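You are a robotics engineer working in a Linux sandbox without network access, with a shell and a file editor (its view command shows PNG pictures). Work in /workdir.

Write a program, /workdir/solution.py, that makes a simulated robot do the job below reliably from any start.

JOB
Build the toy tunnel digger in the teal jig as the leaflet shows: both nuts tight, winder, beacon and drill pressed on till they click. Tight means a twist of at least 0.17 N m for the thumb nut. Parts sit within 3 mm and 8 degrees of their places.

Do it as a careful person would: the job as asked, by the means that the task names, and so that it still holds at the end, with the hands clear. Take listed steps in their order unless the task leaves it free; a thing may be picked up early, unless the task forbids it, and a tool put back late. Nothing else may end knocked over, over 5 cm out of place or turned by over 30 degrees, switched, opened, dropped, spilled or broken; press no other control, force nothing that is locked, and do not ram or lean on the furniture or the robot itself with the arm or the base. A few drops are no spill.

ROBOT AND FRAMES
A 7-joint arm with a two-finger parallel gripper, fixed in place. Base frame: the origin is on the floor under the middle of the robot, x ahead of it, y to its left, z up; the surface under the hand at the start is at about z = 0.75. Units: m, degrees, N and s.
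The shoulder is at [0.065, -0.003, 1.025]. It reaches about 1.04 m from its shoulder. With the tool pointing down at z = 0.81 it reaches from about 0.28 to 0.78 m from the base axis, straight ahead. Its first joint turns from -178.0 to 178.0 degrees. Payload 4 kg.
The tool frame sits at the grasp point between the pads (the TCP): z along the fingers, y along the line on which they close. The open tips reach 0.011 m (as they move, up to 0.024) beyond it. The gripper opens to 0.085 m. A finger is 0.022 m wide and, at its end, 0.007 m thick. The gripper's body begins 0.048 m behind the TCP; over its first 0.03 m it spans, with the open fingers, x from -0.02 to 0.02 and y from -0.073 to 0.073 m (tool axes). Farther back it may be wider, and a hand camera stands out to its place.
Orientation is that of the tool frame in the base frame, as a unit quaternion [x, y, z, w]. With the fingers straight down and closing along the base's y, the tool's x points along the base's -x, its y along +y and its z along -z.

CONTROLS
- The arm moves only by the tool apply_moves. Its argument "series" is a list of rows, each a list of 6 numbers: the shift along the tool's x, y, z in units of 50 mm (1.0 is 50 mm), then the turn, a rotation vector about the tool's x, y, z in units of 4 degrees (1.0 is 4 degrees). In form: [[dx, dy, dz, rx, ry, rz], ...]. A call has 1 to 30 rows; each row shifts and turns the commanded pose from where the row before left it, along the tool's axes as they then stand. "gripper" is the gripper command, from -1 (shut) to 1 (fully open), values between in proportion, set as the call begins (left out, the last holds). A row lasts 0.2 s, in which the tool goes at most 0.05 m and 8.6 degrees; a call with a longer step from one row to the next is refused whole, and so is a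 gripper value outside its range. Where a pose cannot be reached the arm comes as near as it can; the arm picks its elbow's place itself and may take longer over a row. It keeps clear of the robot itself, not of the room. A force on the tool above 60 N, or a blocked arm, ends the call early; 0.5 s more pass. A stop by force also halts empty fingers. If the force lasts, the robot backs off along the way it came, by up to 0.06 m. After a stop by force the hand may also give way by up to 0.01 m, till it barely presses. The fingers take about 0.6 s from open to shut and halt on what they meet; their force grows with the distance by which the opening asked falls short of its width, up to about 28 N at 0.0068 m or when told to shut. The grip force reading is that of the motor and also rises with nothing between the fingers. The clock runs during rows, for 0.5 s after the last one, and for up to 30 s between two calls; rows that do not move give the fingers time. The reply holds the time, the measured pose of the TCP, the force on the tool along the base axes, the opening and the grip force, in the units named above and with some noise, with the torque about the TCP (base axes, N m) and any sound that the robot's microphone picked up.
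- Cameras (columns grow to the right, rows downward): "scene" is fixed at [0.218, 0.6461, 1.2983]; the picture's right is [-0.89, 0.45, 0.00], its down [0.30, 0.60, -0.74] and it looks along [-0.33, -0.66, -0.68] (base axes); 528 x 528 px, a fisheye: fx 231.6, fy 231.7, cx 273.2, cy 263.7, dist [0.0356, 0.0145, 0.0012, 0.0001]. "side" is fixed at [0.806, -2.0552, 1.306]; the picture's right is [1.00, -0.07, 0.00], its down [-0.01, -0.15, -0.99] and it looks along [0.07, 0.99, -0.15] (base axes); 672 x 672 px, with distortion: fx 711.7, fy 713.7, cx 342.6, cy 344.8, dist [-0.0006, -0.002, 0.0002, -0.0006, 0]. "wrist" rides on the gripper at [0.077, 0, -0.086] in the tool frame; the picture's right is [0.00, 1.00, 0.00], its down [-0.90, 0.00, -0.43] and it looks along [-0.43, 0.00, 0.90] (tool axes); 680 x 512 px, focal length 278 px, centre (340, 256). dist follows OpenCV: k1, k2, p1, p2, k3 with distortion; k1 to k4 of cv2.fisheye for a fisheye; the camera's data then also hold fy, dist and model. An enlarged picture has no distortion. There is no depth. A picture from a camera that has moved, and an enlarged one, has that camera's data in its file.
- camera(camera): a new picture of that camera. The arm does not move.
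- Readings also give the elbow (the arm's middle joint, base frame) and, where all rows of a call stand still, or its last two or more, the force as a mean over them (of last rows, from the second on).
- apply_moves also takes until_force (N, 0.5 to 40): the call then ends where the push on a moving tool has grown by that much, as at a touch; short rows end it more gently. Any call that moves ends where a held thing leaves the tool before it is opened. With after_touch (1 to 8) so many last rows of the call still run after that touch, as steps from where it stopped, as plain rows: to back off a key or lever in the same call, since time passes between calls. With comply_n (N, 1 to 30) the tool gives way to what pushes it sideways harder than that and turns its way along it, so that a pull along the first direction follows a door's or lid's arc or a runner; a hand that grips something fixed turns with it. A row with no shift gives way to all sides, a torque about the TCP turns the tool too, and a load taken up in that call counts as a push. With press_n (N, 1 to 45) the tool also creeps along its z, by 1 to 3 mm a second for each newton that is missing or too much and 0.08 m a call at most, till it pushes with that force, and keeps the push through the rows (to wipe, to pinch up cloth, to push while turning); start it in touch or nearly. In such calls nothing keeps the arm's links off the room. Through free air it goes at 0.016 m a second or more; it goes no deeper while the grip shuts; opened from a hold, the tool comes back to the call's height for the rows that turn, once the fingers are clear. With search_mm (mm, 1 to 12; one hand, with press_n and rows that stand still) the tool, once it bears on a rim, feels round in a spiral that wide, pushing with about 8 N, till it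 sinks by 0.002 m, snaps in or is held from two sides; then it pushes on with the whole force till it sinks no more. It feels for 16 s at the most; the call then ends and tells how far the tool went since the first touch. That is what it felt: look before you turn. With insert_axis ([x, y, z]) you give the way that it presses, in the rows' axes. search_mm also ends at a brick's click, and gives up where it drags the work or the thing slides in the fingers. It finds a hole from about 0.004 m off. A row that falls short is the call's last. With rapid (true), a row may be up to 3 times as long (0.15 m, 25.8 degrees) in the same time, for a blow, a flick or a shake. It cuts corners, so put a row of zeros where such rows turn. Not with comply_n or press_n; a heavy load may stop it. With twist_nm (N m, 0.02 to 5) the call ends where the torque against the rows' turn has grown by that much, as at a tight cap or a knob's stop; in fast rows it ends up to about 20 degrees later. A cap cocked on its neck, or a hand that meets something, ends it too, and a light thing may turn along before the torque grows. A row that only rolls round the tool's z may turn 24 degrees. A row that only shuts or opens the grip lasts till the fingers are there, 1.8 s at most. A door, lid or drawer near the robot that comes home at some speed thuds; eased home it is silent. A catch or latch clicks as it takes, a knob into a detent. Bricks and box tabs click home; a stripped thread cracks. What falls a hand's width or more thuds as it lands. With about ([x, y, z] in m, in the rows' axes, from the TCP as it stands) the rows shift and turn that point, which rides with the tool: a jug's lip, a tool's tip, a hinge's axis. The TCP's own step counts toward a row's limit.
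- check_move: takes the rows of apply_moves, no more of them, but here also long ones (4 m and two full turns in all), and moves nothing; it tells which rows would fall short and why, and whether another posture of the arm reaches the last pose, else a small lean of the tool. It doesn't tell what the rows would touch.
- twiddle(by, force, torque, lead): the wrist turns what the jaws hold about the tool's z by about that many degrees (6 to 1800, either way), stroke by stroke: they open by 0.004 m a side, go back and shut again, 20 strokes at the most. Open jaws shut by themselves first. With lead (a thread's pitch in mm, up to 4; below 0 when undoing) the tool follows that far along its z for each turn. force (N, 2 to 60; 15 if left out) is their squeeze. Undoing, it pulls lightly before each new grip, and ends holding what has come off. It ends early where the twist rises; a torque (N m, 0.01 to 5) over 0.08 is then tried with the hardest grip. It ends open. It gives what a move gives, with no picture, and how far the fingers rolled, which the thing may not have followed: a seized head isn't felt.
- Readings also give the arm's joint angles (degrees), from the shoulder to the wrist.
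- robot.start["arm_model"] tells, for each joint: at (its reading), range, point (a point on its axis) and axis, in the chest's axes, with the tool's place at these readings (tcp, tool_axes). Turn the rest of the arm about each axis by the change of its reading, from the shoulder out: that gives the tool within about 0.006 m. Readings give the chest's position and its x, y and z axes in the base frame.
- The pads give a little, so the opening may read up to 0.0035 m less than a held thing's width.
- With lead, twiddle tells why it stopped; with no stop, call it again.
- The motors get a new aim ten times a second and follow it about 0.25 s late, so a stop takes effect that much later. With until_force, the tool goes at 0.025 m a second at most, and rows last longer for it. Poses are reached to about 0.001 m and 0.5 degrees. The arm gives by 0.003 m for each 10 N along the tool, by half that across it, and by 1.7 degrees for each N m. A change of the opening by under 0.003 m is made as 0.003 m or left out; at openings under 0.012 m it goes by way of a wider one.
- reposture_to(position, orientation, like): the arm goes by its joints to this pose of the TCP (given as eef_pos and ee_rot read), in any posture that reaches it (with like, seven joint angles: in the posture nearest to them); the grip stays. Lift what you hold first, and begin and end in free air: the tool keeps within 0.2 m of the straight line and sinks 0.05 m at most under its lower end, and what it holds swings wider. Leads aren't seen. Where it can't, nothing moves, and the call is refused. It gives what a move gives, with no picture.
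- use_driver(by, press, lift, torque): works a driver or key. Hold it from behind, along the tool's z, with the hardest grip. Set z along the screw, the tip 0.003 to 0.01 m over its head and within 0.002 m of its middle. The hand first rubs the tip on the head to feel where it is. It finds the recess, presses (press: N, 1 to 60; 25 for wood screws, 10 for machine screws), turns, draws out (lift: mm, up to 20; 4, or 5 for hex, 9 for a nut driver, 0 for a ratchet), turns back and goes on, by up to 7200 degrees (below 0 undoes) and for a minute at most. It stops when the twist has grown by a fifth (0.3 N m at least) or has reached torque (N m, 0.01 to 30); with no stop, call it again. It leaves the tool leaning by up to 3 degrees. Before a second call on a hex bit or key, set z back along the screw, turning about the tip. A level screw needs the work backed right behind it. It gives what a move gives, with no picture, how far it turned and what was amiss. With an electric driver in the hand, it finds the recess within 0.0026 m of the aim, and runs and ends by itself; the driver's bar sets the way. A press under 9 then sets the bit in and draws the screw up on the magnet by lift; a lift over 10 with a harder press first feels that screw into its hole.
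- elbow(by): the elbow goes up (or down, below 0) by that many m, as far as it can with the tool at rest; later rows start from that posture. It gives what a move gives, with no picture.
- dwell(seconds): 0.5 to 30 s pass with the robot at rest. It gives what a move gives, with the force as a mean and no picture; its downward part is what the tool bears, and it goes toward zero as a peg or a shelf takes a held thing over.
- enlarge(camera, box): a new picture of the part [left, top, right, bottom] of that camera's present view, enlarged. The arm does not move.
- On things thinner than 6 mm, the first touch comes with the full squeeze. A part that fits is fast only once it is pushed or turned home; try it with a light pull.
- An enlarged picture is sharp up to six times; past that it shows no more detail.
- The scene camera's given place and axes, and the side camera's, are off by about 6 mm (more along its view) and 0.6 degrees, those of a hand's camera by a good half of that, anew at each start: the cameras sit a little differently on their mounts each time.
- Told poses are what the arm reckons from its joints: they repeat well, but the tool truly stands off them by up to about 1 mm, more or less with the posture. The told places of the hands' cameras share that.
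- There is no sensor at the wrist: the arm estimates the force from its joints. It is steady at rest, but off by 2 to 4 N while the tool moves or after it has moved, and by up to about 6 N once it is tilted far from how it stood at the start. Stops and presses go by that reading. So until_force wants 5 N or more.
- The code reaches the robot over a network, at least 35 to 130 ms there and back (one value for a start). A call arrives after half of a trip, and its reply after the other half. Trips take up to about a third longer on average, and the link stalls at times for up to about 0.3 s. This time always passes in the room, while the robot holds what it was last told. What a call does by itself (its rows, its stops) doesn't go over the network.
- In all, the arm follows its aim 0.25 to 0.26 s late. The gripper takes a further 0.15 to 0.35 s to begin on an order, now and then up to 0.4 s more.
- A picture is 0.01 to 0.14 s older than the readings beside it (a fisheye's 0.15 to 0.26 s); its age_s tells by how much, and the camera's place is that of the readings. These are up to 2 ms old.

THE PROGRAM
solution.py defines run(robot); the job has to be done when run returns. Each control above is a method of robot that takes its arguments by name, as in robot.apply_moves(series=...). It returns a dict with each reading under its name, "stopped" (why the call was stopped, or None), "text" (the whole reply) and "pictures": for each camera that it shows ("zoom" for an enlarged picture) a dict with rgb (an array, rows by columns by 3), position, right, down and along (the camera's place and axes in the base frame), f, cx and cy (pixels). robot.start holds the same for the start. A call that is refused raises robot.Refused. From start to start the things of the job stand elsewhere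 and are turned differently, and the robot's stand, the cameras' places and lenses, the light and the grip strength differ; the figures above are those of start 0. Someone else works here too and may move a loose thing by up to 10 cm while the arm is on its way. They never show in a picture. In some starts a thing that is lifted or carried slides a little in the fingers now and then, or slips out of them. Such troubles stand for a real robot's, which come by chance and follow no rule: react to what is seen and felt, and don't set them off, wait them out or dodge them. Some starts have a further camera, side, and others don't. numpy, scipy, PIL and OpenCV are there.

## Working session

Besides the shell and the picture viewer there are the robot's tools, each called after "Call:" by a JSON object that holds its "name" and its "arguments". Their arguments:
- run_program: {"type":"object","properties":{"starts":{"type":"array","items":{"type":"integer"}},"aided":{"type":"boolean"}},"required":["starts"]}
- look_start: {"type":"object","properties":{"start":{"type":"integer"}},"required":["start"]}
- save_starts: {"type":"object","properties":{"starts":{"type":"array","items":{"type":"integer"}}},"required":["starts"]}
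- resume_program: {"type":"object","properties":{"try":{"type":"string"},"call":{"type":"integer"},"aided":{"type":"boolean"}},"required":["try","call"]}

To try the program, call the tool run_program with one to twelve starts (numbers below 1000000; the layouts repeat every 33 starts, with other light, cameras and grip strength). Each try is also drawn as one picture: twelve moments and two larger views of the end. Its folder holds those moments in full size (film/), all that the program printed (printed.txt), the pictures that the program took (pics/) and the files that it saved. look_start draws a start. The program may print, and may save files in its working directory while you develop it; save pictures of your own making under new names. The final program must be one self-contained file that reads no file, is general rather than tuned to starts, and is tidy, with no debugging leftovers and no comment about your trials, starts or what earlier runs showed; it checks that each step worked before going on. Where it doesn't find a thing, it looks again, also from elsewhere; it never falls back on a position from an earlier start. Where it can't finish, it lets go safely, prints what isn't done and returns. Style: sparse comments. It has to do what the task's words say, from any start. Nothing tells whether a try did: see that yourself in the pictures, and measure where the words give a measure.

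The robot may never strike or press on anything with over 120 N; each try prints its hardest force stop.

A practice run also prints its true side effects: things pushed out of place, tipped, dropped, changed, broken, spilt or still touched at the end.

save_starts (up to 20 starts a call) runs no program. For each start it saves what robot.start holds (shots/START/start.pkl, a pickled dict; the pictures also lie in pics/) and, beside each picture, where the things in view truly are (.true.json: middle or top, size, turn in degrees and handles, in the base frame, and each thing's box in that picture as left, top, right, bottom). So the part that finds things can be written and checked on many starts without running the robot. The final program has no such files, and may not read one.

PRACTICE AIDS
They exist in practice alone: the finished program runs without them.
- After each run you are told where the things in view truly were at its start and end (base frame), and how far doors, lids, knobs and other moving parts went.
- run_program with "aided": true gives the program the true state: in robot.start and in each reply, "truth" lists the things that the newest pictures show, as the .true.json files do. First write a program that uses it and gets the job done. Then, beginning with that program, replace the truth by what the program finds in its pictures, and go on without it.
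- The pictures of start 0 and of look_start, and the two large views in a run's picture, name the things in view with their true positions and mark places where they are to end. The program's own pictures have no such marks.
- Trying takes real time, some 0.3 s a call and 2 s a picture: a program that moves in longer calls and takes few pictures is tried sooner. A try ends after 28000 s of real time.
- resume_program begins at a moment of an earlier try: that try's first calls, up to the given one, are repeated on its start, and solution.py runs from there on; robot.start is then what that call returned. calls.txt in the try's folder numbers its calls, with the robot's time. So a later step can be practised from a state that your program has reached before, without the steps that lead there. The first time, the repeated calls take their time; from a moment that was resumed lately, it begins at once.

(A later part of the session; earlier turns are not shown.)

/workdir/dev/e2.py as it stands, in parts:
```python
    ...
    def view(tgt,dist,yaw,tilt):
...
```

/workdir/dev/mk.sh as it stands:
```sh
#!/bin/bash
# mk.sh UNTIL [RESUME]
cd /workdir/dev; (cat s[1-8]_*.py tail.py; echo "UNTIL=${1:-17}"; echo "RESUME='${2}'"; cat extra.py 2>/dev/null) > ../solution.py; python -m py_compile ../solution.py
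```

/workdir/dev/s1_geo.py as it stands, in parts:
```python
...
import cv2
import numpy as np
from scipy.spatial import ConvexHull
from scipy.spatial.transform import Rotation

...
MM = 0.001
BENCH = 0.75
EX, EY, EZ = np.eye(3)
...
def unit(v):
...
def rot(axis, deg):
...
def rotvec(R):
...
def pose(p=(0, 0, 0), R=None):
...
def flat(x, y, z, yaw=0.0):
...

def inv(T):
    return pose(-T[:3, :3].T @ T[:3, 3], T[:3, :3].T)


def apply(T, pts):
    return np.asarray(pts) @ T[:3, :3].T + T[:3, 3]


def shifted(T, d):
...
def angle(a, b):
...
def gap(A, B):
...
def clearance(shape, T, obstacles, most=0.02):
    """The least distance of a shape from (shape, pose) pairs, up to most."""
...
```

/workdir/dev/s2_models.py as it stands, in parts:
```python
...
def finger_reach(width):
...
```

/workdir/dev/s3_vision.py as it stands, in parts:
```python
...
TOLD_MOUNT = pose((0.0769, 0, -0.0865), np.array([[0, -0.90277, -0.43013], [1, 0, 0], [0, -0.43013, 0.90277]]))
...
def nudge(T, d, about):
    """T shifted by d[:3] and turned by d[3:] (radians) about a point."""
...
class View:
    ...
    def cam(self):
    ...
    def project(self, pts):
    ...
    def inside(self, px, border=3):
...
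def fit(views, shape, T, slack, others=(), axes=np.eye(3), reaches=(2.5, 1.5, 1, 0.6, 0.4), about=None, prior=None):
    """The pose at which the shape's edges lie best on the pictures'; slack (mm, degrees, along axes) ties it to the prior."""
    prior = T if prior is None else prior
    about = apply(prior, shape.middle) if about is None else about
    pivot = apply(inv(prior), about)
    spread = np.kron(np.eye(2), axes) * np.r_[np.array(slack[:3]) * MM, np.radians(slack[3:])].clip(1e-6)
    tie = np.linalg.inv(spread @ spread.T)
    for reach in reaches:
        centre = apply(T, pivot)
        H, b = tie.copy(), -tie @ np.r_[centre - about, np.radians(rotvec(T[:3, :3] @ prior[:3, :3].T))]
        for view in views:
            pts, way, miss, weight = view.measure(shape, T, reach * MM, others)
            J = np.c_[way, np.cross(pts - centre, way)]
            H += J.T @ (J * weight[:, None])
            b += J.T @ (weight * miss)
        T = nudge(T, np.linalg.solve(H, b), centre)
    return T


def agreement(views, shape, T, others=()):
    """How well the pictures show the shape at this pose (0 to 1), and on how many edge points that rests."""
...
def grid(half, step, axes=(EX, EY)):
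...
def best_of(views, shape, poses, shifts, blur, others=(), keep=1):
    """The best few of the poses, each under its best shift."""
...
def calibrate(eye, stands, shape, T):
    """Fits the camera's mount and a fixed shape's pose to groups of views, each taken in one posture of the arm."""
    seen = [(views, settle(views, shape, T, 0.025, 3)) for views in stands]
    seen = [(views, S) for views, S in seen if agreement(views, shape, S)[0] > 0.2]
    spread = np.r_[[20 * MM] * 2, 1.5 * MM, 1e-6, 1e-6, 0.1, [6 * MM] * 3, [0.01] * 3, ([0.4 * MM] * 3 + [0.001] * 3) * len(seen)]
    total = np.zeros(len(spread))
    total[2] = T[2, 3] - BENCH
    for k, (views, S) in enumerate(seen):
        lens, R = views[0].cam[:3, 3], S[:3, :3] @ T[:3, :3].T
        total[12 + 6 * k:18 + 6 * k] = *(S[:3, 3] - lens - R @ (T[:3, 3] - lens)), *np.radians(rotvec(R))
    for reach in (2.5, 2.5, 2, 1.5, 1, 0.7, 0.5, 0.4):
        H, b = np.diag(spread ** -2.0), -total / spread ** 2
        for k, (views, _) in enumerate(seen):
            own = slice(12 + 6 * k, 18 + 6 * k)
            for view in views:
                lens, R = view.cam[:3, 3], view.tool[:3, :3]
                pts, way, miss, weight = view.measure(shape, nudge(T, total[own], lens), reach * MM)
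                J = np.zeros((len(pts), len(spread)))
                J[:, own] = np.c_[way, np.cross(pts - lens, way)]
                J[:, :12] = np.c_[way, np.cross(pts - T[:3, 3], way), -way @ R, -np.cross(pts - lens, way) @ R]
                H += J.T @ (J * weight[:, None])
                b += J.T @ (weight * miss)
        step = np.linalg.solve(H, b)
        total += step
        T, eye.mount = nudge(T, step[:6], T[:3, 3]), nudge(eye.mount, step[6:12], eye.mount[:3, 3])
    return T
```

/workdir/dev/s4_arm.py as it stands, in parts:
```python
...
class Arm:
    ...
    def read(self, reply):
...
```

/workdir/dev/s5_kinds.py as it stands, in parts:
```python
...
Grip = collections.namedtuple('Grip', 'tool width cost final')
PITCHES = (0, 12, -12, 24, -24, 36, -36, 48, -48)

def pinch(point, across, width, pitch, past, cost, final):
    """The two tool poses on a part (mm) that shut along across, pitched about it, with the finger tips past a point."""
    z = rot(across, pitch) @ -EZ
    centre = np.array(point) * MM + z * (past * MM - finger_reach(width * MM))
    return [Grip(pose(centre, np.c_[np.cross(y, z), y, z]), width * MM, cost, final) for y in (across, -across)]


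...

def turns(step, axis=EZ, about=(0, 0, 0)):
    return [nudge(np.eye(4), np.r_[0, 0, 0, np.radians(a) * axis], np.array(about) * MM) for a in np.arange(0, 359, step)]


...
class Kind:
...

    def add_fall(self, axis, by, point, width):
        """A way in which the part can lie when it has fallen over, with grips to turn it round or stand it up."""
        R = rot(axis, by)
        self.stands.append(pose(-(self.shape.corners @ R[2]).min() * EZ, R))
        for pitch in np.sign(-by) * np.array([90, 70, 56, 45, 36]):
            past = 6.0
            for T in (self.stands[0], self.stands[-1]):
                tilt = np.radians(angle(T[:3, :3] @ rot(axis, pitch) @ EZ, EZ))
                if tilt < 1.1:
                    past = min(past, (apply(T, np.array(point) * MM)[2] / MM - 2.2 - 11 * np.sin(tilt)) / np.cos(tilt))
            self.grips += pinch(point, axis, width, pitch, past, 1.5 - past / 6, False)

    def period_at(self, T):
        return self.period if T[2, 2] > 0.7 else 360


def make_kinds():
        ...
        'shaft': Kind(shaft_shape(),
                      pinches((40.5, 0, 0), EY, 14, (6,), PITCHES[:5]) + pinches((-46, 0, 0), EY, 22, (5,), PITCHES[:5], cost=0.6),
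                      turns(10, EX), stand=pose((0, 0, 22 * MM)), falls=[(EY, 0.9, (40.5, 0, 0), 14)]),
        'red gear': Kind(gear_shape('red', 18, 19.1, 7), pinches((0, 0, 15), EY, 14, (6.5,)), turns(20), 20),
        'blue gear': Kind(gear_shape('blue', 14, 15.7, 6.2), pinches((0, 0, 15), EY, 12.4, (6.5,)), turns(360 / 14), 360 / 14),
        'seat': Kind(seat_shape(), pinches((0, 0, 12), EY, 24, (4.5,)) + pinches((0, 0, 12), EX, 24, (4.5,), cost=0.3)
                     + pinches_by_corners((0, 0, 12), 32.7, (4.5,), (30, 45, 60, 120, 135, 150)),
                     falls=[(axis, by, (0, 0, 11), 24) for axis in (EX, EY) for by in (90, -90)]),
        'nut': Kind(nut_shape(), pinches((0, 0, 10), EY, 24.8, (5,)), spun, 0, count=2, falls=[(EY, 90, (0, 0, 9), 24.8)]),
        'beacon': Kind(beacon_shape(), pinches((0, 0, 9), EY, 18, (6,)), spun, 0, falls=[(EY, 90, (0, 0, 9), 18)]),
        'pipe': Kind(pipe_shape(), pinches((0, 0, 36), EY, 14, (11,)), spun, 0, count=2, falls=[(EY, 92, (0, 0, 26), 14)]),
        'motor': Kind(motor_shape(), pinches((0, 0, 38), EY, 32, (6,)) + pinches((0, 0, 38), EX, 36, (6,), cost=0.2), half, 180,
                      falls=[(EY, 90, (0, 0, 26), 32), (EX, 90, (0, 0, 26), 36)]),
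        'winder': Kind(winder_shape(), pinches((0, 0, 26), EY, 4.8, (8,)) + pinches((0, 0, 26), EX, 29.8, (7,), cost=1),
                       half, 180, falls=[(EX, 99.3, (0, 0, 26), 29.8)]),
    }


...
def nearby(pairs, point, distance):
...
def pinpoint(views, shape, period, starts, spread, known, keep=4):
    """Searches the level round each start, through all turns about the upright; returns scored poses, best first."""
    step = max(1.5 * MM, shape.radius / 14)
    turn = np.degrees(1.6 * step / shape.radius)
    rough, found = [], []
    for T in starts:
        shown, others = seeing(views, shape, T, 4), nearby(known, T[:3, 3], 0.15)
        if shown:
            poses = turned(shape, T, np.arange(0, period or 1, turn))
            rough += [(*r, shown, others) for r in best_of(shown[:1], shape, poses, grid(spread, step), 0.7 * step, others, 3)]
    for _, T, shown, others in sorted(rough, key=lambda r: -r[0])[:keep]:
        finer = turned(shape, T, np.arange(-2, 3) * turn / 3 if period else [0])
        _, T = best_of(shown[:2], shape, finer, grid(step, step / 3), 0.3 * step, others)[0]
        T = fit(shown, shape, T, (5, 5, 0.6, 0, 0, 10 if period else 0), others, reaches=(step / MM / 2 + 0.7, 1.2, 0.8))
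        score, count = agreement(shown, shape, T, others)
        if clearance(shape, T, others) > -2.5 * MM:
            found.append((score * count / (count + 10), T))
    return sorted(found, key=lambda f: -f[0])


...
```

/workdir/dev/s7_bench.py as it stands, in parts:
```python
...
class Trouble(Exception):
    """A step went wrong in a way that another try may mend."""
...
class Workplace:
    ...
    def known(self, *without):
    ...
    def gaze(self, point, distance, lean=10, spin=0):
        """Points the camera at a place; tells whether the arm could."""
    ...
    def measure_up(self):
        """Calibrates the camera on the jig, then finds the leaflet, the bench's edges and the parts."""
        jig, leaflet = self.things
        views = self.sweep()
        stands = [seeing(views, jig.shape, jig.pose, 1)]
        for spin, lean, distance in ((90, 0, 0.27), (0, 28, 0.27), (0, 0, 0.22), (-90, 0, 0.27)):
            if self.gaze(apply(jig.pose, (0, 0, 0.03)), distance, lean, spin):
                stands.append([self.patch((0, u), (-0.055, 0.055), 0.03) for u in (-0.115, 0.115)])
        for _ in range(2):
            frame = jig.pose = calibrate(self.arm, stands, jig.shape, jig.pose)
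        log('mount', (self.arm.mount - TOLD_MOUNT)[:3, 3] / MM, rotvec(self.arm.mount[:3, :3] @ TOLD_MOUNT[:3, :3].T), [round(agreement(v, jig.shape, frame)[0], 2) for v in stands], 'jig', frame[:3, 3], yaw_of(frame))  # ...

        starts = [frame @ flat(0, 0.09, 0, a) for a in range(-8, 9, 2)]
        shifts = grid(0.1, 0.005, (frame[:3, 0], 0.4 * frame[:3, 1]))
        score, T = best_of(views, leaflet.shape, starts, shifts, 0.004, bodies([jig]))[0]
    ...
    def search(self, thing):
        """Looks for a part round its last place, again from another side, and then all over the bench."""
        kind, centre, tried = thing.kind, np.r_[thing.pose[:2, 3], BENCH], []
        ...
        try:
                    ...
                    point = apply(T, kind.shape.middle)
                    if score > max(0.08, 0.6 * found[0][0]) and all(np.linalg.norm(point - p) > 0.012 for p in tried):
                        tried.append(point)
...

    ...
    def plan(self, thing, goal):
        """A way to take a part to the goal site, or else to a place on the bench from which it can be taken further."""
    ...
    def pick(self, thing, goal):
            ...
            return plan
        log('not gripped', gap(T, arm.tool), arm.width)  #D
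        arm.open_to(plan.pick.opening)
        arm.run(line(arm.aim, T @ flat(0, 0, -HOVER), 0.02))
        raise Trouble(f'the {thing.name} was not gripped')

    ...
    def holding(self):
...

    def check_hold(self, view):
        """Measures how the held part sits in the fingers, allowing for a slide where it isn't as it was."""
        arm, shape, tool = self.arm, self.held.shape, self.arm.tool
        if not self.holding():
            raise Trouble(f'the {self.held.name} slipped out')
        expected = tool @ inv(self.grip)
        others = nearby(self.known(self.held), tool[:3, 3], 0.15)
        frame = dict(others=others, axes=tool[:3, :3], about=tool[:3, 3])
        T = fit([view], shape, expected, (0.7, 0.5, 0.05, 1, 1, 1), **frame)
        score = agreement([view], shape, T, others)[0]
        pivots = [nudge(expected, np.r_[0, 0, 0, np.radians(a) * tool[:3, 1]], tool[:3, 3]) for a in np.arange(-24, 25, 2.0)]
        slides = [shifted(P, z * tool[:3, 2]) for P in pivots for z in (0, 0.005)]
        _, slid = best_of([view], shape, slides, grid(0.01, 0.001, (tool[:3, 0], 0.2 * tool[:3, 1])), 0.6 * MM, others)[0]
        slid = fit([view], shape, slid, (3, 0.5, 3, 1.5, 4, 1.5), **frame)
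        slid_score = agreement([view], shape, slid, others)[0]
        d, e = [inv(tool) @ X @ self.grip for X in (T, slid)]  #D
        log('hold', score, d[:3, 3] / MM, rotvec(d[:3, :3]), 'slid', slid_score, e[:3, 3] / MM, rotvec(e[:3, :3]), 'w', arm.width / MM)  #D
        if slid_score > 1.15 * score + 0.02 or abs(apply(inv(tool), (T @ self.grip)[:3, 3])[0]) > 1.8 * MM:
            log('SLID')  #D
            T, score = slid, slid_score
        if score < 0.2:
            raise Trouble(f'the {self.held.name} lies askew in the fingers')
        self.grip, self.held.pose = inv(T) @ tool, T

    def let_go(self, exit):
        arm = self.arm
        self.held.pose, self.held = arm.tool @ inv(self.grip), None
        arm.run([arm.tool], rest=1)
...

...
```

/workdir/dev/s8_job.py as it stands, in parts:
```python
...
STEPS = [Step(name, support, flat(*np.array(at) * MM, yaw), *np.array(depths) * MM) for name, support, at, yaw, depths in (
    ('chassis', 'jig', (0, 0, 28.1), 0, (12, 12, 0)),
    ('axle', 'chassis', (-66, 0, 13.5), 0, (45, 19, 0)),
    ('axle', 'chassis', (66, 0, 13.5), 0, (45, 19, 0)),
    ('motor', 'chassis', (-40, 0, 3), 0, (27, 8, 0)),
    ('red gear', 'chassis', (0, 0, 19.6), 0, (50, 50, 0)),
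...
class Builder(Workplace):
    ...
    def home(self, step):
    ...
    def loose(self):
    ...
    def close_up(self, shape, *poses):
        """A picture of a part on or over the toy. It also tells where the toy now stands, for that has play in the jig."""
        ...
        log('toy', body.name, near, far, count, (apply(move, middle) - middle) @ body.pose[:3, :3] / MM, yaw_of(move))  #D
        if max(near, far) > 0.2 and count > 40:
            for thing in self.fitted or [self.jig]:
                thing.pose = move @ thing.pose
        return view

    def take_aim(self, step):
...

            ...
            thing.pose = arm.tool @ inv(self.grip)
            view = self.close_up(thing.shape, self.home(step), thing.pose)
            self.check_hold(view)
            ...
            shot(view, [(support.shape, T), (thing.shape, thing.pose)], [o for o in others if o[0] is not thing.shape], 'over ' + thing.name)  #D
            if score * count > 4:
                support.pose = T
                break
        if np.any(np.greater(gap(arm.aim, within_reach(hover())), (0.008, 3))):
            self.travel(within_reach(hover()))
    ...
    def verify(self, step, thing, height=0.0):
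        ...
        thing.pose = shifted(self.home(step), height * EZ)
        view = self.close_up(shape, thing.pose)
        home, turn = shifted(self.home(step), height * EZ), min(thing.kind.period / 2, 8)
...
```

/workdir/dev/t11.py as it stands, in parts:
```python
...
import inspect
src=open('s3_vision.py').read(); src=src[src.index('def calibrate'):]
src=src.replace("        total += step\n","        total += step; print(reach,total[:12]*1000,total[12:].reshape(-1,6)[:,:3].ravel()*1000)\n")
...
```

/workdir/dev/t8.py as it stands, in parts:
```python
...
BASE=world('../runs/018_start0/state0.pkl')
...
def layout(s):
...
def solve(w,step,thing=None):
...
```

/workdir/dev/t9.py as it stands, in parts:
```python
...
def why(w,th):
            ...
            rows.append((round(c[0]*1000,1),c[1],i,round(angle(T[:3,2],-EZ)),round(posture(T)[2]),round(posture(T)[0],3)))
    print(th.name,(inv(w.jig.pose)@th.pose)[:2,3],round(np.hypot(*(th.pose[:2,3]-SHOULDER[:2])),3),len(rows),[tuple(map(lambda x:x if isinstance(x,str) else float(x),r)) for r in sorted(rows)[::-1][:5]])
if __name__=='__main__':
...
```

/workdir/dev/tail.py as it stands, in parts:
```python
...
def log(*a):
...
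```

View /workdir/pics/m.png

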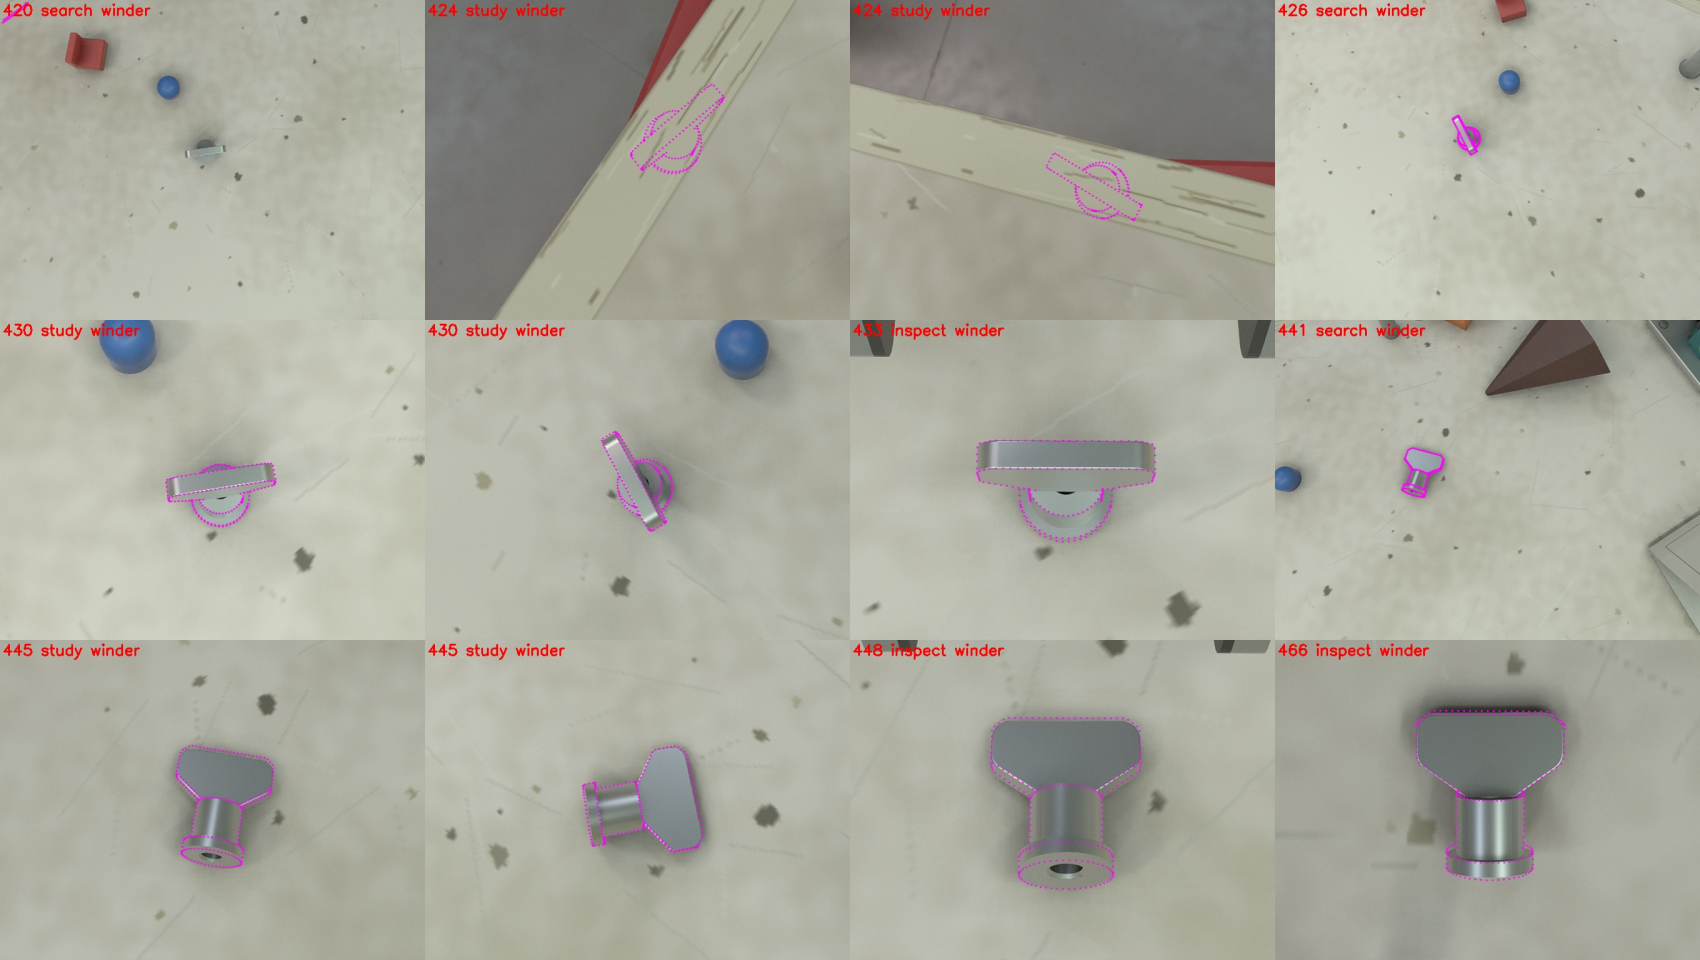

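```bash
cd /workdir/dev && cat > ed.py <<'EOF'
def sub(f,a,b):
    s=open(f).read(); assert s.count(a)==1,(f,a,s.count(a)); open(f,'w').write(s.replace(a,b))
def cut(f,a,b,new):
    s=open(f).read(); i=s.index(a); j=s.index(b,i) if b else len(s); open(f,'w').write(s[:i]+new+s[j:])
EOF
python - <<'EOF'
from ed import *
cut('s1_geo.py',"def inv(T):","def apply(","")
sub('s1_geo.py',"import numpy as np\n","import numpy as np\nfrom numpy.linalg import inv\n")
sub('s3_vision.py',"    total[2] = T[2, 3] - BENCH\n","    total[2] = T[2, 3] - BENCH\n    total[6:12] = *(eye.mount - TOLD_MOUNT)[:3, 3], *np.radians(rotvec((eye.mount @ inv(TOLD_MOUNT))[:3, :3]))\n")
sub('s3_vision.py',"np.linalg.inv(spread","inv(spread")
sub('s7_bench.py',"""        for spin, lean, distance in ((90, 0, 0.27), (0, 28, 0.27), (0, 0, 0.22), (-90, 0, 0.27)):
            if self.gaze(apply(jig.pose, (0, 0, 0.03)), distance, lean, spin):""","""        for spin, aside, distance in ((90, 0, 0.27), (0, -0.13, 0.24), (0, 0.13, 0.24), (-90, 0, 0.27)):
            if self.gaze(apply(jig.pose, (aside, 0, 0.03)), distance, 0, spin):""")
cut('s7_bench.py',"    def check_hold(","    def let_go(",'''    def check_hold(self, view):
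        """Measures how the held part sits in the fingers: as it was gripped, sunk and swung by its weight, or slid anyhow."""
        arm, shape, tool = self.arm, self.held.shape, self.arm.tool
        if not self.holding():
            raise Trouble(f'the {self.held.name} slipped out')
        expected, (across, closing, _, centre) = tool @ inv(self.grip), tool[:3].T
        others, down = nearby(self.known(self.held), centre, 0.15), unit(closing * closing[2] - EZ)
        axes, ray = np.c_[np.cross(closing, down), closing, down], unit(centre - view.cam[:3, 3])
        swung = [nudge(expected, np.r_[0, 0, 0, np.radians(a) * closing], centre) for a in np.arange(-30, 31, 2.0)]
        sunk = best_of([view], shape, swung, grid(0.008, 0.001, [down]) + 0.007 * down, 0.6 * MM, others)[0][1]
        slid = best_of([view], shape, [shifted(T, z * down) for T in swung for z in (0, 0.006)],
                       grid(0.01, 0.001, (axes[:, 0], 0.2 * closing)), 0.6 * MM, others)[0][1]
        found = []
        for start, slack, odds in ((expected, (0.7, 0.5, 0.05, 1, 1, 1), 1), (sunk, (0.1, 0.5, 3, 1.5, 4, 1.5), 0.88),
                                   (slid, (3, 0.5, 3, 1.5, 4, 1.5), 0.78)):
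            T = fit([view], shape, start, slack, others, axes, about=centre)
            # One picture tells little about depth, so a small error of it must not count against a pose.
            score = max(agreement([view], shape, shifted(T, s * MM * ray), others)[0] for s in np.linspace(-2.4, 2.4, 5))
            stray = abs((apply(T @ inv(expected), centre) - centre) @ axes[:, 0]) > 1.6 * MM
            found.append((score * min(odds, 0.78 if stray else 1), T))
        score, T = max(found, key=lambda f: f[0])
        log('hold', *sum([[s, (inv(tool) @ X @ self.grip)[:3, 3] / MM, round(rotvec((inv(tool) @ X @ self.grip)[:3, :3])[1], 1), '|'] for s, X in found], []), 'w', arm.width / MM, 'SLID' * (T is not found[0][1]))  #D
        if score < 0.2:
            raise Trouble(f'the {self.held.name} lies askew in the fingers')
        self.grip, self.held.pose = inv(T) @ tool, T

''')
sub('s7_bench.py',"expected, (across, closing, _, centre) = tool @ inv(self.grip), tool[:3].T","expected, closing, centre = tool @ inv(self.grip), tool[:3, 1], tool[:3, 3]")
cut('s5_kinds.py',"        for pitch in np.sign(-by)","    def period_at(",'''        sides, pasts = np.mgrid[-9:9.1:0.5, 0:6.1:0.5].reshape(2, -1)
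        for pitch in np.sign(-by) * np.array([90, 70, 56, 45, 36]):
            z = rot(axis, pitch) @ -EZ
            x = np.cross(axis, z)
            tips = (point + np.outer(sides, x) + np.outer(pasts, z)) * MM
            cover = np.minimum(pasts, 11 - np.abs(sides)) - 0.01 * np.abs(sides)
            for T in (self.stands[0], self.stands[-1]):
                if T[2, :3] @ z < -0.45:
                    cover[apply(T, tips)[:, 2] - 11 * MM * abs(T[2, :3] @ x) < 1.9 * MM] = -np.inf
            k = cover.argmax()
            if cover[k] > 0:
                self.grips += pinch(point + sides[k] * x, axis, width, pitch, pasts[k], 1.5 - cover[k] / 6, False)

''')
sub('s5_kinds.py',"falls=[(EY, 90, (0, 0, 9), 24.8)]","falls=[(EY, 90, (0, 0, 12), 24.8)]")
sub('s5_kinds.py',"falls=[(EY, 90, (0, 0, 9), 18)]","falls=[(EY, 90, (0, 0, 13), 18)]")
sub('s5_kinds.py',"falls=[(EX, 99.3, (0, 0, 26), 29.8)]","falls=[(EX, 99.3, (0, 1.5, 27), 29.8)]")
sub('s5_kinds.py',"found.append((score * count / (count + 10), T))","whole = max(view.inside(view.project(apply(T, shape.corners))).mean() for view in shown)\n            found.append((score * count / (count + 10) * min(1, 0.3 + whole), T))")
sub('s7_bench.py',"score > max(0.08, 0.6 * found[0][0])","score > max(0.08, 0.45 * found[0][0])")
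sub('s7_bench.py',"""        log('not gripped', gap(T, arm.tool), arm.width)  #D
""","""        log('not gripped', gap(T, arm.tool), arm.width)  #D
        thing.kind.grips = [g._replace(cost=g.cost + 1.5) if g is plan.grip else g for g in thing.kind.grips]
""")
sub('s8_job.py','''        if max(near, far) > 0.2 and count > 40:
            for thing in self.fitted or [self.jig]:
                thing.pose = move @ thing.pose
        return view
''','''        if max(near, far) < 0.25 or count < 60:
            return view, None
        for thing in self.fitted or [self.jig]:
            thing.pose = move @ thing.pose
        return view, body
''')
sub('s8_job.py',"view = self.close_up(thing.shape, self.home(step), thing.pose)","view, body = self.close_up(thing.shape, self.home(step), thing.pose)")
sub('s8_job.py',"view = self.close_up(shape, thing.pose)","view, _ = self.close_up(shape, thing.pose)")
sub('s8_job.py',"""            if score * count > 4:
                support.pose = T
                break
""","""            if body and score > 0.15:
                support.pose = T
                break
""")
EOF
cat > t13.py <<'EOF'
from t8 import *
K=BASE.kinds
for n,k in K.items():
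    fg=[g for g in k.grips if not g.final and g.cost<1.5][::2]
    if len(k.stands)>1: print(n,[(round(angle(g.tool[:3,2],-EZ)),round((1.5-g.cost)*6,1)) for g in fg])
rng=np.random.default_rng(0)
for s in map(int,sys.argv[1:]):
    w,L=layout(s); res=[]
    for st in STEPS:
        th=min([t for t in w.loose() if t.name==st.name],key=lambda t:gap(t.pose,w.home(st))[0])
        if len(th.kind.stands)>1:
            S=th.kind.stands[rng.integers(1,len(th.kind.stands))]
            for _ in range(50):
                T=flat(*(th.pose[:2,3]+rng.normal(0,.03,2)),BENCH,rng.uniform(0,360))@S
                if clearance(th.shape,T,w.known(th))>0.002: break
            th.pose=T; res.append((st.name,solve(w,st,th)))
        else: th.pose=w.home(st); w.fitted.append(th)
    print(s,*[f'{n}{o}' for n,o in res],flush=True)
EOF
python t13.py 0 2 4 16 29 26
```

```text
cab [(90, np.float64(6.0)), (70, np.float64(6.0)), (56, np.float64(6.0)), (45, np.float64(6.0)), (36, np.float64(6.0))]
shaft [(90, np.float64(6.0)), (70, np.float64(6.0)), (56, np.float64(5.4)), (45, np.float64(5.4)), (36, np.float64(5.4))]
seat [(90, np.float64(6.0)), (70, np.float64(6.0)), (56, np.float64(3.0)), (45, np.float64(2.0)), (36, np.float64(2.5)), (90, np.float64(6.0)), (70, np.float64(6.0)), (56, np.float64(3.0)), (45, np.float64(2.0)), (36, np.float64(2.5)), (90, np.float64(6.0)), (70, np.float64(6.0)), (56, np.float64(3.0)), (45, np.float64(2.0)), (36, np.float64(2.5)), (90, np.float64(6.0)), (70, np.float64(6.0)), (56, np.float64(3.0)), (45, np.float64(2.0)), (36, np.float64(2.5))]
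nut [(90, np.float64(6.0)), (70, np.float64(6.0)), (56, np.float64(3.5)), (45, np.float64(3.0)), (36, np.float64(3.5))]
beacon [(90, np.float64(6.0)), (70, np.float64(5.4)), (56, np.float64(1.5)), (45, np.float64(1.5)), (36, np.float64(2.0))]
pipe [(90, np.float64(5.5)), (70, np.float64(3.9)), (56, np.float64(3.9)), (45, np.float64(3.9)), (36, np.float64(3.9))]
motor [(90, np.float64(6.0)), (70, np.float64(6.0)), (56, np.float64(6.0)), (45, np.float64(6.0)), (36, np.float64(6.0)), (90, np.float64(6.0)), (70, np.float64(6.0)), (56, np.float64(6.0)), (45, np.float64(6.0)), (36, np.float64(6.0))]
winder [(90, np.float64(3.9)), (70, np.float64(2.9)), (56, np.float64(2.9)), (45, np.float64(2.9)), (36, np.float64(6.0))]
0 motor[9.8, 7.1, 2.6] shaft[2.5] nut[9.6, 6.7] nut[9.6, 6.6] winder[11.7, 8.1, 2.4] seat[10.3, 4.2] cab[8.4, 5.6] beacon[11.5, 7.3] pipe[8.5, 3.0] pipe[11.4, 8.2, 2.9]
2 motor[10.1, 7.4, 2.6] shaft[3.5] nut['FAIL'] nut[10.8, 6.2] winder['FAIL'] seat[9.5, 4.2] cab[5.6] beacon[10.7, 7.5] pipe[11.6, 8.2, 3.0] pipe[10.9, 8.3, 3.0]
4 motor[10.1, 7.2, 2.6] shaft[3.5] nut[9.4, 6.7] nut[7.2] winder[11.6, 8.1, 2.4] seat['FAIL'] cab[8.4, 5.6] beacon['FAIL'] pipe[8.7, 2.9] pipe[8.2, 2.9]
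16 motor[7.4] shaft[2.9] nut[10.2, 6.8] nut['FAIL'] winder[8.6, 3.0] seat[12.3, 9.7, 4.4] cab[9.0, 6.2] beacon[8.0] pipe[13.7, 10.7, 5.4] pipe[8.2, 3.0]
29 motor['FAIL'] shaft[3.9] nut[7.5] nut[9.5, 6.7] winder['FAIL'] seat[14.4, 10.2, 4.5] cab[9.3, 6.4] beacon[10.1, 7.4] pipe[12.3, 5.5] pipe[11.9, 8.4, 3.1]
26 motor[7.5, 2.8] shaft[5.1] nut['FAIL'] nut[9.5, 6.4] winder['FAIL'] seat['FAIL'] cab[5.7] beacon['FAIL'] pipe[8.9, 3.0] pipe[8.5, 2.9]
```

```bash
cd /workdir/dev && sed -i 's/^for n,k in K.items():/for n,k in {}.items():/; s/^from t8 import \*/from t9 import */; s/th.pose=T; res.append((st.name,solve(w,st,th)))/th.pose=T; r=solve(w,st,th)\n            if "FAIL" in r: th.pose=T; print(s,r,len(w.spots(th)),end=" "); why(w,th); th.pose=w.home(st)/' t13.py && sed -i 's/\[::-1\]\[:5\]/[::-1][:2]/' t9.py && python t13.py 0 2 4 16 29 26 | grep FAIL
```

```text
2 ['FAIL'] 39 nut [ 0.06 -0.07] 0.511 61 [(-5.5, 'bench', 21.0, 36.0, 14.0, 0.465), (-9.0, 'drill', 23.0, 44.0, 7.0, 0.535)]
2 ['FAIL'] 54 winder [ 0.45 -0.04] 0.708 0 []
4 ['FAIL'] 72 seat [0.25 0.22] 0.793 0 []
4 ['FAIL'] 39 beacon [0.34 0.21] 0.789 4 [(-44.8, 'leaflet', 19.0, 30.0, 16.0, 0.711), (-53.4, 'leaflet', 18.0, 60.0, 153.0, 0.672)]
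16 ['FAIL'] 39 nut [ 0.13 -0.07] 0.613 12 [(-0.3, 'shell', 19.0, 0.0, -10.0, 0.628), (-7.9, 'drill', 19.0, 15.0, 8.0, 0.619)]
29 ['FAIL'] 54 motor [-0.11 -0.1 ] 0.611 18 [(-2.3, 'axle', 37.0, 0.0, -87.0, 0.616), (-2.3, 'axle', 36.0, 0.0, 93.0, 0.616)]
29 ['FAIL'] 54 winder [0.15 0.03] 0.717 0 []
26 ['FAIL'] 39 nut [ 0.05 -0.16] 0.376 39 [(1.6, 'bench', 19.0, 15.0, 128.0, 0.411), (1.6, 'bench', 18.0, 15.0, -52.0, 0.411)]
26 ['FAIL'] 54 winder [ 0.16 -0.04] 0.475 2 [(-3.3, 'drill', 39.0, 29.0, -10.0, 0.653), (-8.0, 'shaft', 37.0, 9.0, -12.0, 0.549)]
26 ['FAIL'] 72 seat [ 0.04 -0.08] 0.454 16 [(-2.9, 'axle', 35.0, 42.0, -24.0, 0.402), (-3.8, 'axle', 151.0, 45.0, -21.0, 0.403)]
26 ['FAIL'] 39 beacon [0.21 0.04] 0.559 40 [(-0.9, 'pipe', 18.0, 0.0, -25.0, 0.551), (-0.9, 'bench', 19.0, 15.0, 140.0, 0.59)]
```

```bash
cd /workdir/dev && python - <<'EOF'
from ed import *
cut('s5_kinds.py',"def pinch(","def turns(",'''def pinch(point, across, z, width, past, cost, final):
    """The two tool poses on a part (mm) that come along z and shut along across, with the finger tips past a point."""
    centre = np.array(point) * MM + z * (past * MM - finger_reach(width * MM))
    return [Grip(pose(centre, np.c_[np.cross(y, z), y, z]), width * MM, cost, final) for y in (across, -across)]


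def pinches(point, across, width, depths, pitches=PITCHES, cost=0.0, final=True):
    return [g for (k, depth), pitch in itertools.product(enumerate(depths), pitches)
            for g in pinch(point, across, rot(across, pitch) @ -EZ, width, depth - 8 * abs(np.sin(np.radians(pitch))),
                           cost + 0.4 * k + abs(pitch) / 40, final)]


def low_pinch(point, across, z, width, stands, cost):
    """A pinch that covers as much round a point as it can while the finger tips stay off the bench."""
    x = np.cross(across, z)
    sides, pasts = np.mgrid[-9:9.1:0.5, 0:6.1:0.5].reshape(2, -1)
    tips = (point + np.outer(sides, x) + np.outer(pasts, z)) * MM
    cover = np.minimum(pasts, 11 - np.abs(sides)) - 0.01 * np.abs(sides)
    for T in stands:
        if T[2, :3] @ z < -0.45:
            lowest = apply(T, tips)[:, 2] - (11 * abs(T[2, :3] @ x) + (width / 2 + 7) * abs(T[2, :3] @ across)) * MM
            cover[lowest < 1.9 * MM] = -np.inf
    k = cover.argmax()
    return pinch(point + sides[k] * x, across, z, width, pasts[k], cost + 1.5 - cover[k] / 6, False) if cover[k] > 0 else []


''')
cut('s5_kinds.py',"    def add_fall(","    def period_at(",'''    def add_fall(self, axis, by, point, width):
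        """A way in which the part can lie when it has fallen over, with grips to shift it, turn it round or stand it up."""
        R = rot(axis, by)
        T = pose(-(self.shape.corners @ R[2]).min() * EZ, R)
        self.stands.append(T)
        for pitch in np.sign(-by) * np.array([126, 108, 90, 70, 56, 45, 36]):
            self.grips += low_pinch(point, axis, rot(axis, pitch) @ -EZ, width, (self.stands[0], T), 0)
        lengthwise = unit(np.cross(axis, R[2]))
        ends = self.shape.corners @ lengthwise / MM
        middle = point + lengthwise * ((ends.max() + ends.min()) / 2 - point @ lengthwise)
        for pitch in (0, 18, -18, 36, -36) * int(np.ptp(ends) < 70):
            self.grips += low_pinch(middle, lengthwise, rot(lengthwise, pitch) @ -R[2], np.ptp(ends), [T], 2)

''')
sub('s5_kinds.py',"        self.stands.append(T)\n","        self.stands.append(T)\n")
EOF
python t13.py 0 2 4 16 29 26 | grep FAIL
```

```text
4 ['FAIL'] 72 seat [0.25 0.22] 0.793 3 [(-24.0, 'leaflet', 193.0, 36.0, 55.0, 0.626), (-24.0, 'leaflet', 192.0, 36.0, -125.0, 0.626)]
29 ['FAIL'] 54 winder [0.15 0.03] 0.717 4 [(-8.6, 'shaft', 53.0, 18.0, -147.0, 0.638), (-8.6, 'shaft', 52.0, 18.0, 33.0, 0.638)]
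26 ['FAIL'] 39 beacon [0.21 0.04] 0.559 132 [(-0.9, 'pipe', 22.0, 0.0, -25.0, 0.551), (-0.9, 'bench', 23.0, 15.0, 140.0, 0.59)]
```

```bash
cd /workdir/dev && ./mk.sh 17
```

```text
(no output)
```

Call:
{"name": "run_program", "arguments": {"starts": [2,16,9,29,4,14]}}

```text
start 2: the program ran to its end; ended at 1114 s after 648 calls; force stops 0; side effects: none; picture: runs/022_start2/film.png
truly, at the start (base frame, m): black chassis middle [0.4, 0.719, 0.784], turned -154.0 degrees; wheel axle middle [0.2, 0.59, 0.777], turned -46.0 degrees; wheel axle middle [0.293, 0.559, 0.777], turned -58.0 degrees; white motor middle [0.122, 0.508, 0.782], turned -100.0 degrees; red gear middle [0.303, 0.457, 0.761], turned 37.0 degrees; blue gear middle [0.414, 0.314, 0.761], turned -68.0 degrees; green shaft middle [0.317, 0.314, 0.772], turned 64.0 degrees; yellow shell middle [0.679, 0.267, 0.77], turned -41.0 degrees; exhaust pipe middle [0.589, 0.068, 0.773], turned -176.0 degrees; exhaust pipe middle [0.463, 0.211, 0.773], turned -103.0 degrees; red seat middle [0.715, -0.027, 0.765], turned 91.0 degrees; orange cab middle [0.543, 0.118, 0.774], turned 167.0 degrees; thumb nut middle [0.45, 0.269, 0.757], turned 161.0 degrees; thumb nut middle [0.686, 0.1, 0.757], turned 63.0 degrees; blue beacon middle [0.735, 0.041, 0.76], turned 32.0 degrees; silver winder middle [0.779, 0.076, 0.766], turned -75.0 degrees
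truly, at the end (base frame, m): black chassis middle [0.469, 0.414, 0.812], turned -44.0 degrees; wheel axle middle [0.518, 0.369, 0.792], turned 137.0 degrees; wheel axle middle [0.422, 0.459, 0.792], turned -43.0 degrees; white motor middle [0.441, 0.442, 0.814], turned -43.0 degrees; red gear middle [0.47, 0.414, 0.809], turned -46.0 degrees; blue gear middle [0.494, 0.391, 0.809], turned -110.0 degrees; green shaft middle [0.53, 0.354, 0.816], turned 46.0 degrees; yellow shell middle [0.469, 0.414, 0.828], turned -44.0 degrees; exhaust pipe middle [0.469, 0.388, 0.857], turned 137.0 degrees; exhaust pipe middle [0.496, 0.414, 0.857], turned -178.0 degrees; red seat middle [0.508, 0.374, 0.849], turned -44.0 degrees; orange cab middle [0.509, 0.375, 0.858], turned -134.0 degrees; thumb nut middle [0.469, 0.414, 0.841], turned -134.0 degrees; thumb nut middle [0.411, 0.471, 0.841], turned 81.0 degrees; blue beacon middle [0.509, 0.375, 0.886], turned 79.0 degrees; silver winder middle [0.441, 0.442, 0.851], turned 136.0 degrees

start 16: the program ran to its end; ended at 936 s after 540 calls; force stops 0; side effects: none; picture: runs/022_start16/film.png
truly, at the start (base frame, m): black chassis middle [0.847, 0.34, 0.784], turned 167.0 degrees; wheel axle middle [0.649, 0.377, 0.777], turned -113.0 degrees; wheel axle middle [0.659, 0.246, 0.777], turned -83.0 degrees; white motor middle [0.533, 0.405, 0.782], turned -101.0 degrees; red gear middle [0.534, 0.321, 0.761], turned -110.0 degrees; blue gear middle [0.546, 0.231, 0.761], turned 163.0 degrees; green shaft middle [0.553, 0.112, 0.772], turned 9.0 degrees; yellow shell middle [0.824, -0.298, 0.77], turned 120.0 degrees; exhaust pipe middle [0.576, -0.219, 0.773], turned -85.0 degrees;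 exhaust pipe middle [0.727, -0.31, 0.773], turned 106.0 degrees; red seat middle [0.684, -0.343, 0.765], turned -78.0 degrees; orange cab middle [0.563, -0.071, 0.774], turned 115.0 degrees; thumb nut middle [0.643, -0.066, 0.757], turned 141.0 degrees; thumb nut middle [0.614, 0.025, 0.757], turned -87.0 degrees; blue beacon middle [0.539, -0.232, 0.76], turned -161.0 degrees; silver winder middle [0.638, -0.287, 0.766], turned 88.0 degrees
truly, at the end (base frame, m): black chassis middle [0.726, 0.061, 0.812], turned -90.0 degrees; wheel axle middle [0.726, -0.006, 0.792], turned -89.0 degrees; wheel axle middle [0.725, 0.127, 0.792], turned -89.0 degrees; white motor middle [0.725, 0.101, 0.814], turned -90.0 degrees; red gear middle [0.726, 0.061, 0.809], turned -72.0 degrees; blue gear middle [0.725, 0.027, 0.809], turned 178.0 degrees; green shaft middle [0.726, -0.025, 0.816], turned 9.0 degrees; yellow shell middle [0.725, 0.061, 0.828], turned -90.0 degrees; exhaust pipe middle [0.744, 0.042, 0.857], turned 35.0 degrees; exhaust pipe middle [0.707, 0.042, 0.857], turned -134.0 degrees; red seat middle [0.725, 0.005, 0.849], turned -91.0 degrees; orange cab middle [0.726, 0.005, 0.858], turned 90.0 degrees; thumb nut middle [0.726, 0.143, 0.841], turned 120.0 degrees; thumb nut middle [0.726, 0.061, 0.841], turned -104.0 degrees; blue beacon middle [0.726, 0.005, 0.886], turned -161.0 degrees; silver winder middle [0.725, 0.101, 0.851], turned -90.0 degrees

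start 9: the program ran to its end; ended at 959 s after 617 calls; force stops 0; side effects: none; picture: runs/022_start9/film.png
truly, at the start (base frame, m): black chassis middle [0.245, 0.738, 0.784], turned -47.0 degrees; wheel axle middle [0.103, 0.713, 0.777], turned -53.0 degrees; wheel axle middle [0.181, 0.646, 0.777], turned -32.0 degrees; white motor middle [0.118, 0.552, 0.782], turned -45.0 degrees; red gear middle [0.055, 0.638, 0.761], turned -53.0 degrees; blue gear middle [0.215, 0.452, 0.761], turned 120.0 degrees; green shaft middle [0.224, 0.528, 0.772], turned 26.0 degrees; yellow shell middle [0.639, 0.372, 0.77], turned -42.0 degrees; exhaust pipe middle [0.397, 0.34, 0.773], turned 143.0 degrees; exhaust pipe middle [0.603, 0.184, 0.773], turned -27.0 degrees; red seat middle [0.666, 0.439, 0.765], turned 171.0 degrees; orange cab middle [0.483, 0.241, 0.774], turned -68.0 degrees; thumb nut middle [0.335, 0.411, 0.757], turned -43.0 degrees; thumb nut middle [0.457, 0.608, 0.757], turned -145.0 degrees; blue beacon middle [0.345, 0.332, 0.76], turned 119.0 degrees; silver winder middle [0.673, 0.197, 0.766], turned -116.0 degrees
truly, at the end (base frame, m): black chassis middle [0.399, 0.555, 0.812], turned -44.0 degrees; wheel axle middle [0.447, 0.509, 0.792], turned -43.0 degrees; wheel axle middle [0.351, 0.6, 0.792], turned -43.0 degrees; white motor middle [0.37, 0.583, 0.814], turned -43.0 degrees; red gear middle [0.4, 0.555, 0.809], turned -27.0 degrees; blue gear middle [0.423, 0.532, 0.809], turned 146.0 degrees; green shaft middle [0.462, 0.495, 0.816], turned 47.0 degrees; yellow shell middle [0.4, 0.556, 0.828], turned -44.0 degrees; exhaust pipe middle [0.397, 0.34, 0.773], turned 143.0 degrees; exhaust pipe middle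 [0.603, 0.184, 0.773], turned -27.0 degrees; red seat middle [0.666, 0.439, 0.765], turned 171.0 degrees; orange cab middle [0.483, 0.241, 0.774], turned -68.0 degrees; thumb nut middle [0.399, 0.555, 0.841], turned 5.0 degrees; thumb nut middle [0.34, 0.611, 0.841], turned 89.0 degrees; blue beacon middle [0.345, 0.332, 0.76], turned 119.0 degrees; silver winder middle [0.673, 0.197, 0.766], turned -116.0 degrees
olution.py", line 1582, in tighten
    raise Lost('a nut does not get tight')
<run_path>.Lost: a nut does not get tight

start 29: the program ran to its end; ended at 153 s after 88 calls; force stops 0; side effects: none; picture: runs/022_start29/film.png
truly, at the start (base frame, m): black chassis middle [0.887, -0.281, 0.784], turned 135.0 degrees; wheel axle middle [0.763, -0.136, 0.777], turned -133.0 degrees; wheel axle middle [0.718, -0.204, 0.777], turned -136.0 degrees; white motor middle [0.615, -0.276, 0.782], turned 91.0 degrees; red gear middle [0.596, -0.178, 0.761], turned -109.0 degrees; blue gear middle [0.704, -0.34, 0.761], turned 149.0 degrees; green shaft middle [0.548, -0.254, 0.772], turned -45.0 degrees; yellow shell middle [0.378, -0.765, 0.77], turned 106.0 degrees; exhaust pipe middle [0.523, -0.369, 0.773], turned 65.0 degrees; exhaust pipe middle [0.265, -0.636, 0.773], turned -75.0 degrees; red seat middle [0.425, -0.449, 0.765], turned 166.0 degrees; orange cab middle [0.218, -0.601, 0.774], turned 109.0 degrees; thumb nut middle [0.452, -0.4, 0.757], turned 123.0 degrees; thumb nut middle [0.47, -0.326, 0.757], turned 122.0 degrees; blue beacon middle [0.377, -0.435, 0.76], turned 18.0 degrees; silver winder middle [0.484, -0.559, 0.766], turned 73.0 degrees
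truly, at the end (base frame, m): black chassis middle [0.59, -0.435, 0.812], turned -135.0 degrees; wheel axle middle [0.763, -0.136, 0.777], turned -133.0 degrees; wheel axle middle [0.637, -0.389, 0.792], turned -135.0 degrees; white motor middle [0.615, -0.276, 0.782], turned 91.0 degrees; red gear middle [0.596, -0.178, 0.761], turned -109.0 degrees; blue gear middle [0.704, -0.34, 0.761], turned 149.0 degrees; green shaft middle [0.548, -0.254, 0.772], turned -45.0 degrees; yellow shell middle [0.378, -0.765, 0.77], turned 106.0 degrees; exhaust pipe middle [0.523, -0.369, 0.773], turned 65.0 degrees; exhaust pipe middle [0.265, -0.636, 0.773], turned -75.0 degrees; red seat middle [0.425, -0.449, 0.765], turned 166.0 degrees; orange cab middle [0.218, -0.601, 0.774], turned 109.0 degrees; thumb nut middle [0.452, -0.4, 0.757], turned 123.0 degrees; thumb nut middle [0.47, -0.326, 0.757], turned 122.0 degrees; blue beacon middle [0.377, -0.435, 0.76], turned 18.0 degrees; silver winder middle [0.484, -0.559, 0.766], turned 73.0 degrees
ion.py", line 1268, in search
    raise Lost(f'the {thing.name} was not found')
<run_path>.Lost: the axle was not found

start 4: the program ran to its end; ended at 1104 s after 599 calls; force stops 0; side effects: none; picture: runs/022_start4/film.png
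truly, at the start (base frame, m): black chassis middle [0.742, 0.511, 0.784], turned 6.0 degrees; wheel axle middle [0.521, 0.533, 0.777], turned -103.0 degrees; wheel axle middle [0.604, 0.384, 0.777], turned -86.0 degrees; white motor middle [0.438, 0.421, 0.782], turned -180.0 degrees; red gear middle [0.455, 0.333, 0.761], turned 134.0 degrees; blue gear middle [0.505, 0.263, 0.761], turned 173.0 degrees; green shaft middle [0.433, 0.222, 0.772], turned -23.0 degrees; yellow shell middle [0.451, -0.205, 0.77], turned 84.0 degrees; exhaust pipe middle [0.66, 0.073, 0.773], turned 59.0 degrees; exhaust pipe middle [0.445, -0.035, 0.773], turned -16.0 degrees; red seat middle [0.838, -0.066, 0.765], turned 117.0 degrees; orange cab middle [0.584, -0.275, 0.774], turned -118.0 degrees; thumb nut middle [0.543, 0.14, 0.757], turned 130.0 degrees; thumb nut middle [0.56, -0.144, 0.757], turned -167.0 degrees; blue beacon middle [0.84, -0.116, 0.76], turned 6.0 degrees; silver winder middle [0.647, -0.171, 0.766], turned 27.0 degrees
truly, at the end (base frame, m): black chassis middle [0.625, 0.21, 0.812], turned -89.0 degrees; wheel axle middle [0.627, 0.144, 0.792], turned -89.0 degrees; wheel axle middle [0.625, 0.277, 0.792], turned -89.0 degrees; white motor middle [0.625, 0.25, 0.814], turned -89.0 degrees; red gear middle [0.625, 0.21, 0.809], turned 170.0 degrees; blue gear middle [0.626, 0.178, 0.809], turned -156.0 degrees; green shaft middle [0.627, 0.125, 0.816], turned 2.0 degrees; yellow shell middle [0.625, 0.211, 0.828], turned -90.0 degrees; exhaust pipe middle [0.644, 0.192, 0.857], turned 179.0 degrees; exhaust pipe middle [0.607, 0.192, 0.857], turned 107.0 degrees; red seat middle [0.626, 0.155, 0.849], turned -89.0 degrees; orange cab middle [0.626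, 0.156, 0.858], turned 0.0 degrees; thumb nut middle [0.625, 0.21, 0.841], turned -179.0 degrees; thumb nut middle [0.625, 0.292, 0.841], turned -172.0 degrees; blue beacon middle [0.626, 0.156, 0.886], turned 9.0 degrees; silver winder middle [0.625, 0.25, 0.851], turned 90.0 degrees

start 14: the program ran to its end; ended at 990 s after 583 calls; force stops 0; side effects: none; picture: runs/022_start14/film.png
truly, at the start (base frame, m): black chassis middle [0.435, 0.588, 0.784], turned -109.0 degrees; wheel axle middle [0.29, 0.458, 0.777], turned -54.0 degrees; wheel axle middle [0.427, 0.386, 0.777], turned -44.0 degrees; white motor middle [0.24, 0.386, 0.782], turned 149.0 degrees; red gear middle [0.348, 0.191, 0.761], turned 39.0 degrees; blue gear middle [0.471, 0.173, 0.761], turned -19.0 degrees; green shaft middle [0.405, 0.247, 0.772], turned 31.0 degrees; yellow shell middle [0.898, 0.115, 0.77], turned 126.0 degrees; exhaust pipe middle [0.564, -0.012, 0.773], turned 8.0 degrees; exhaust pipe middle [0.545, 0.075, 0.773], turned 77.0 degrees; red seat middle [0.711, -0.046, 0.765], turned 155.0 degrees; orange cab middle [0.705, -0.129, 0.774], turned -130.0 degrees; thumb nut middle [0.518, 0.112, 0.757], turned -146.0 degrees; thumb nut middle [0.707, 0.198, 0.757], turned 107.0 degrees; blue beacon middle [0.763, -0.021, 0.76], turned -176.0 degrees; silver winder middle [0.752, 0.121, 0.766], turned -85.0 degrees
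truly, at the end (base frame, m): black chassis middle [0.541, 0.273, 0.812], turned -44.0 degrees; wheel axle middle [0.588, 0.227, 0.792], turned 137.0 degrees; wheel axle middle [0.493, 0.319, 0.792], turned 136.0 degrees; white motor middle [0.512, 0.3, 0.814], turned -44.0 degrees; red gear middle [0.541, 0.273, 0.809], turned -26.0 degrees; blue gear middle [0.565, 0.25, 0.809], turned -33.0 degrees; green shaft middle [0.603, 0.213, 0.816], turned 46.0 degrees; yellow shell middle [0.542, 0.273, 0.828], turned -44.0 degrees; exhaust pipe middle [0.542, 0.246, 0.857], turned -37.0 degrees; exhaust pipe middle [0.569, 0.273, 0.857], turned 19.0 degrees; red seat middle [0.583, 0.234, 0.849], turned -44.0 degrees; orange cab middle [0.583, 0.234, 0.858], turned -134.0 degrees; thumb nut middle [0.541, 0.273, 0.841], turned 160.0 degrees; thumb nut middle [0.482, 0.33, 0.841], turned 116.0 degrees; blue beacon middle [0.583, 0.234, 0.886], turned -145.0 degrees; silver winder middle [0.512, 0.3, 0.851], turned 137.0 degrees
```

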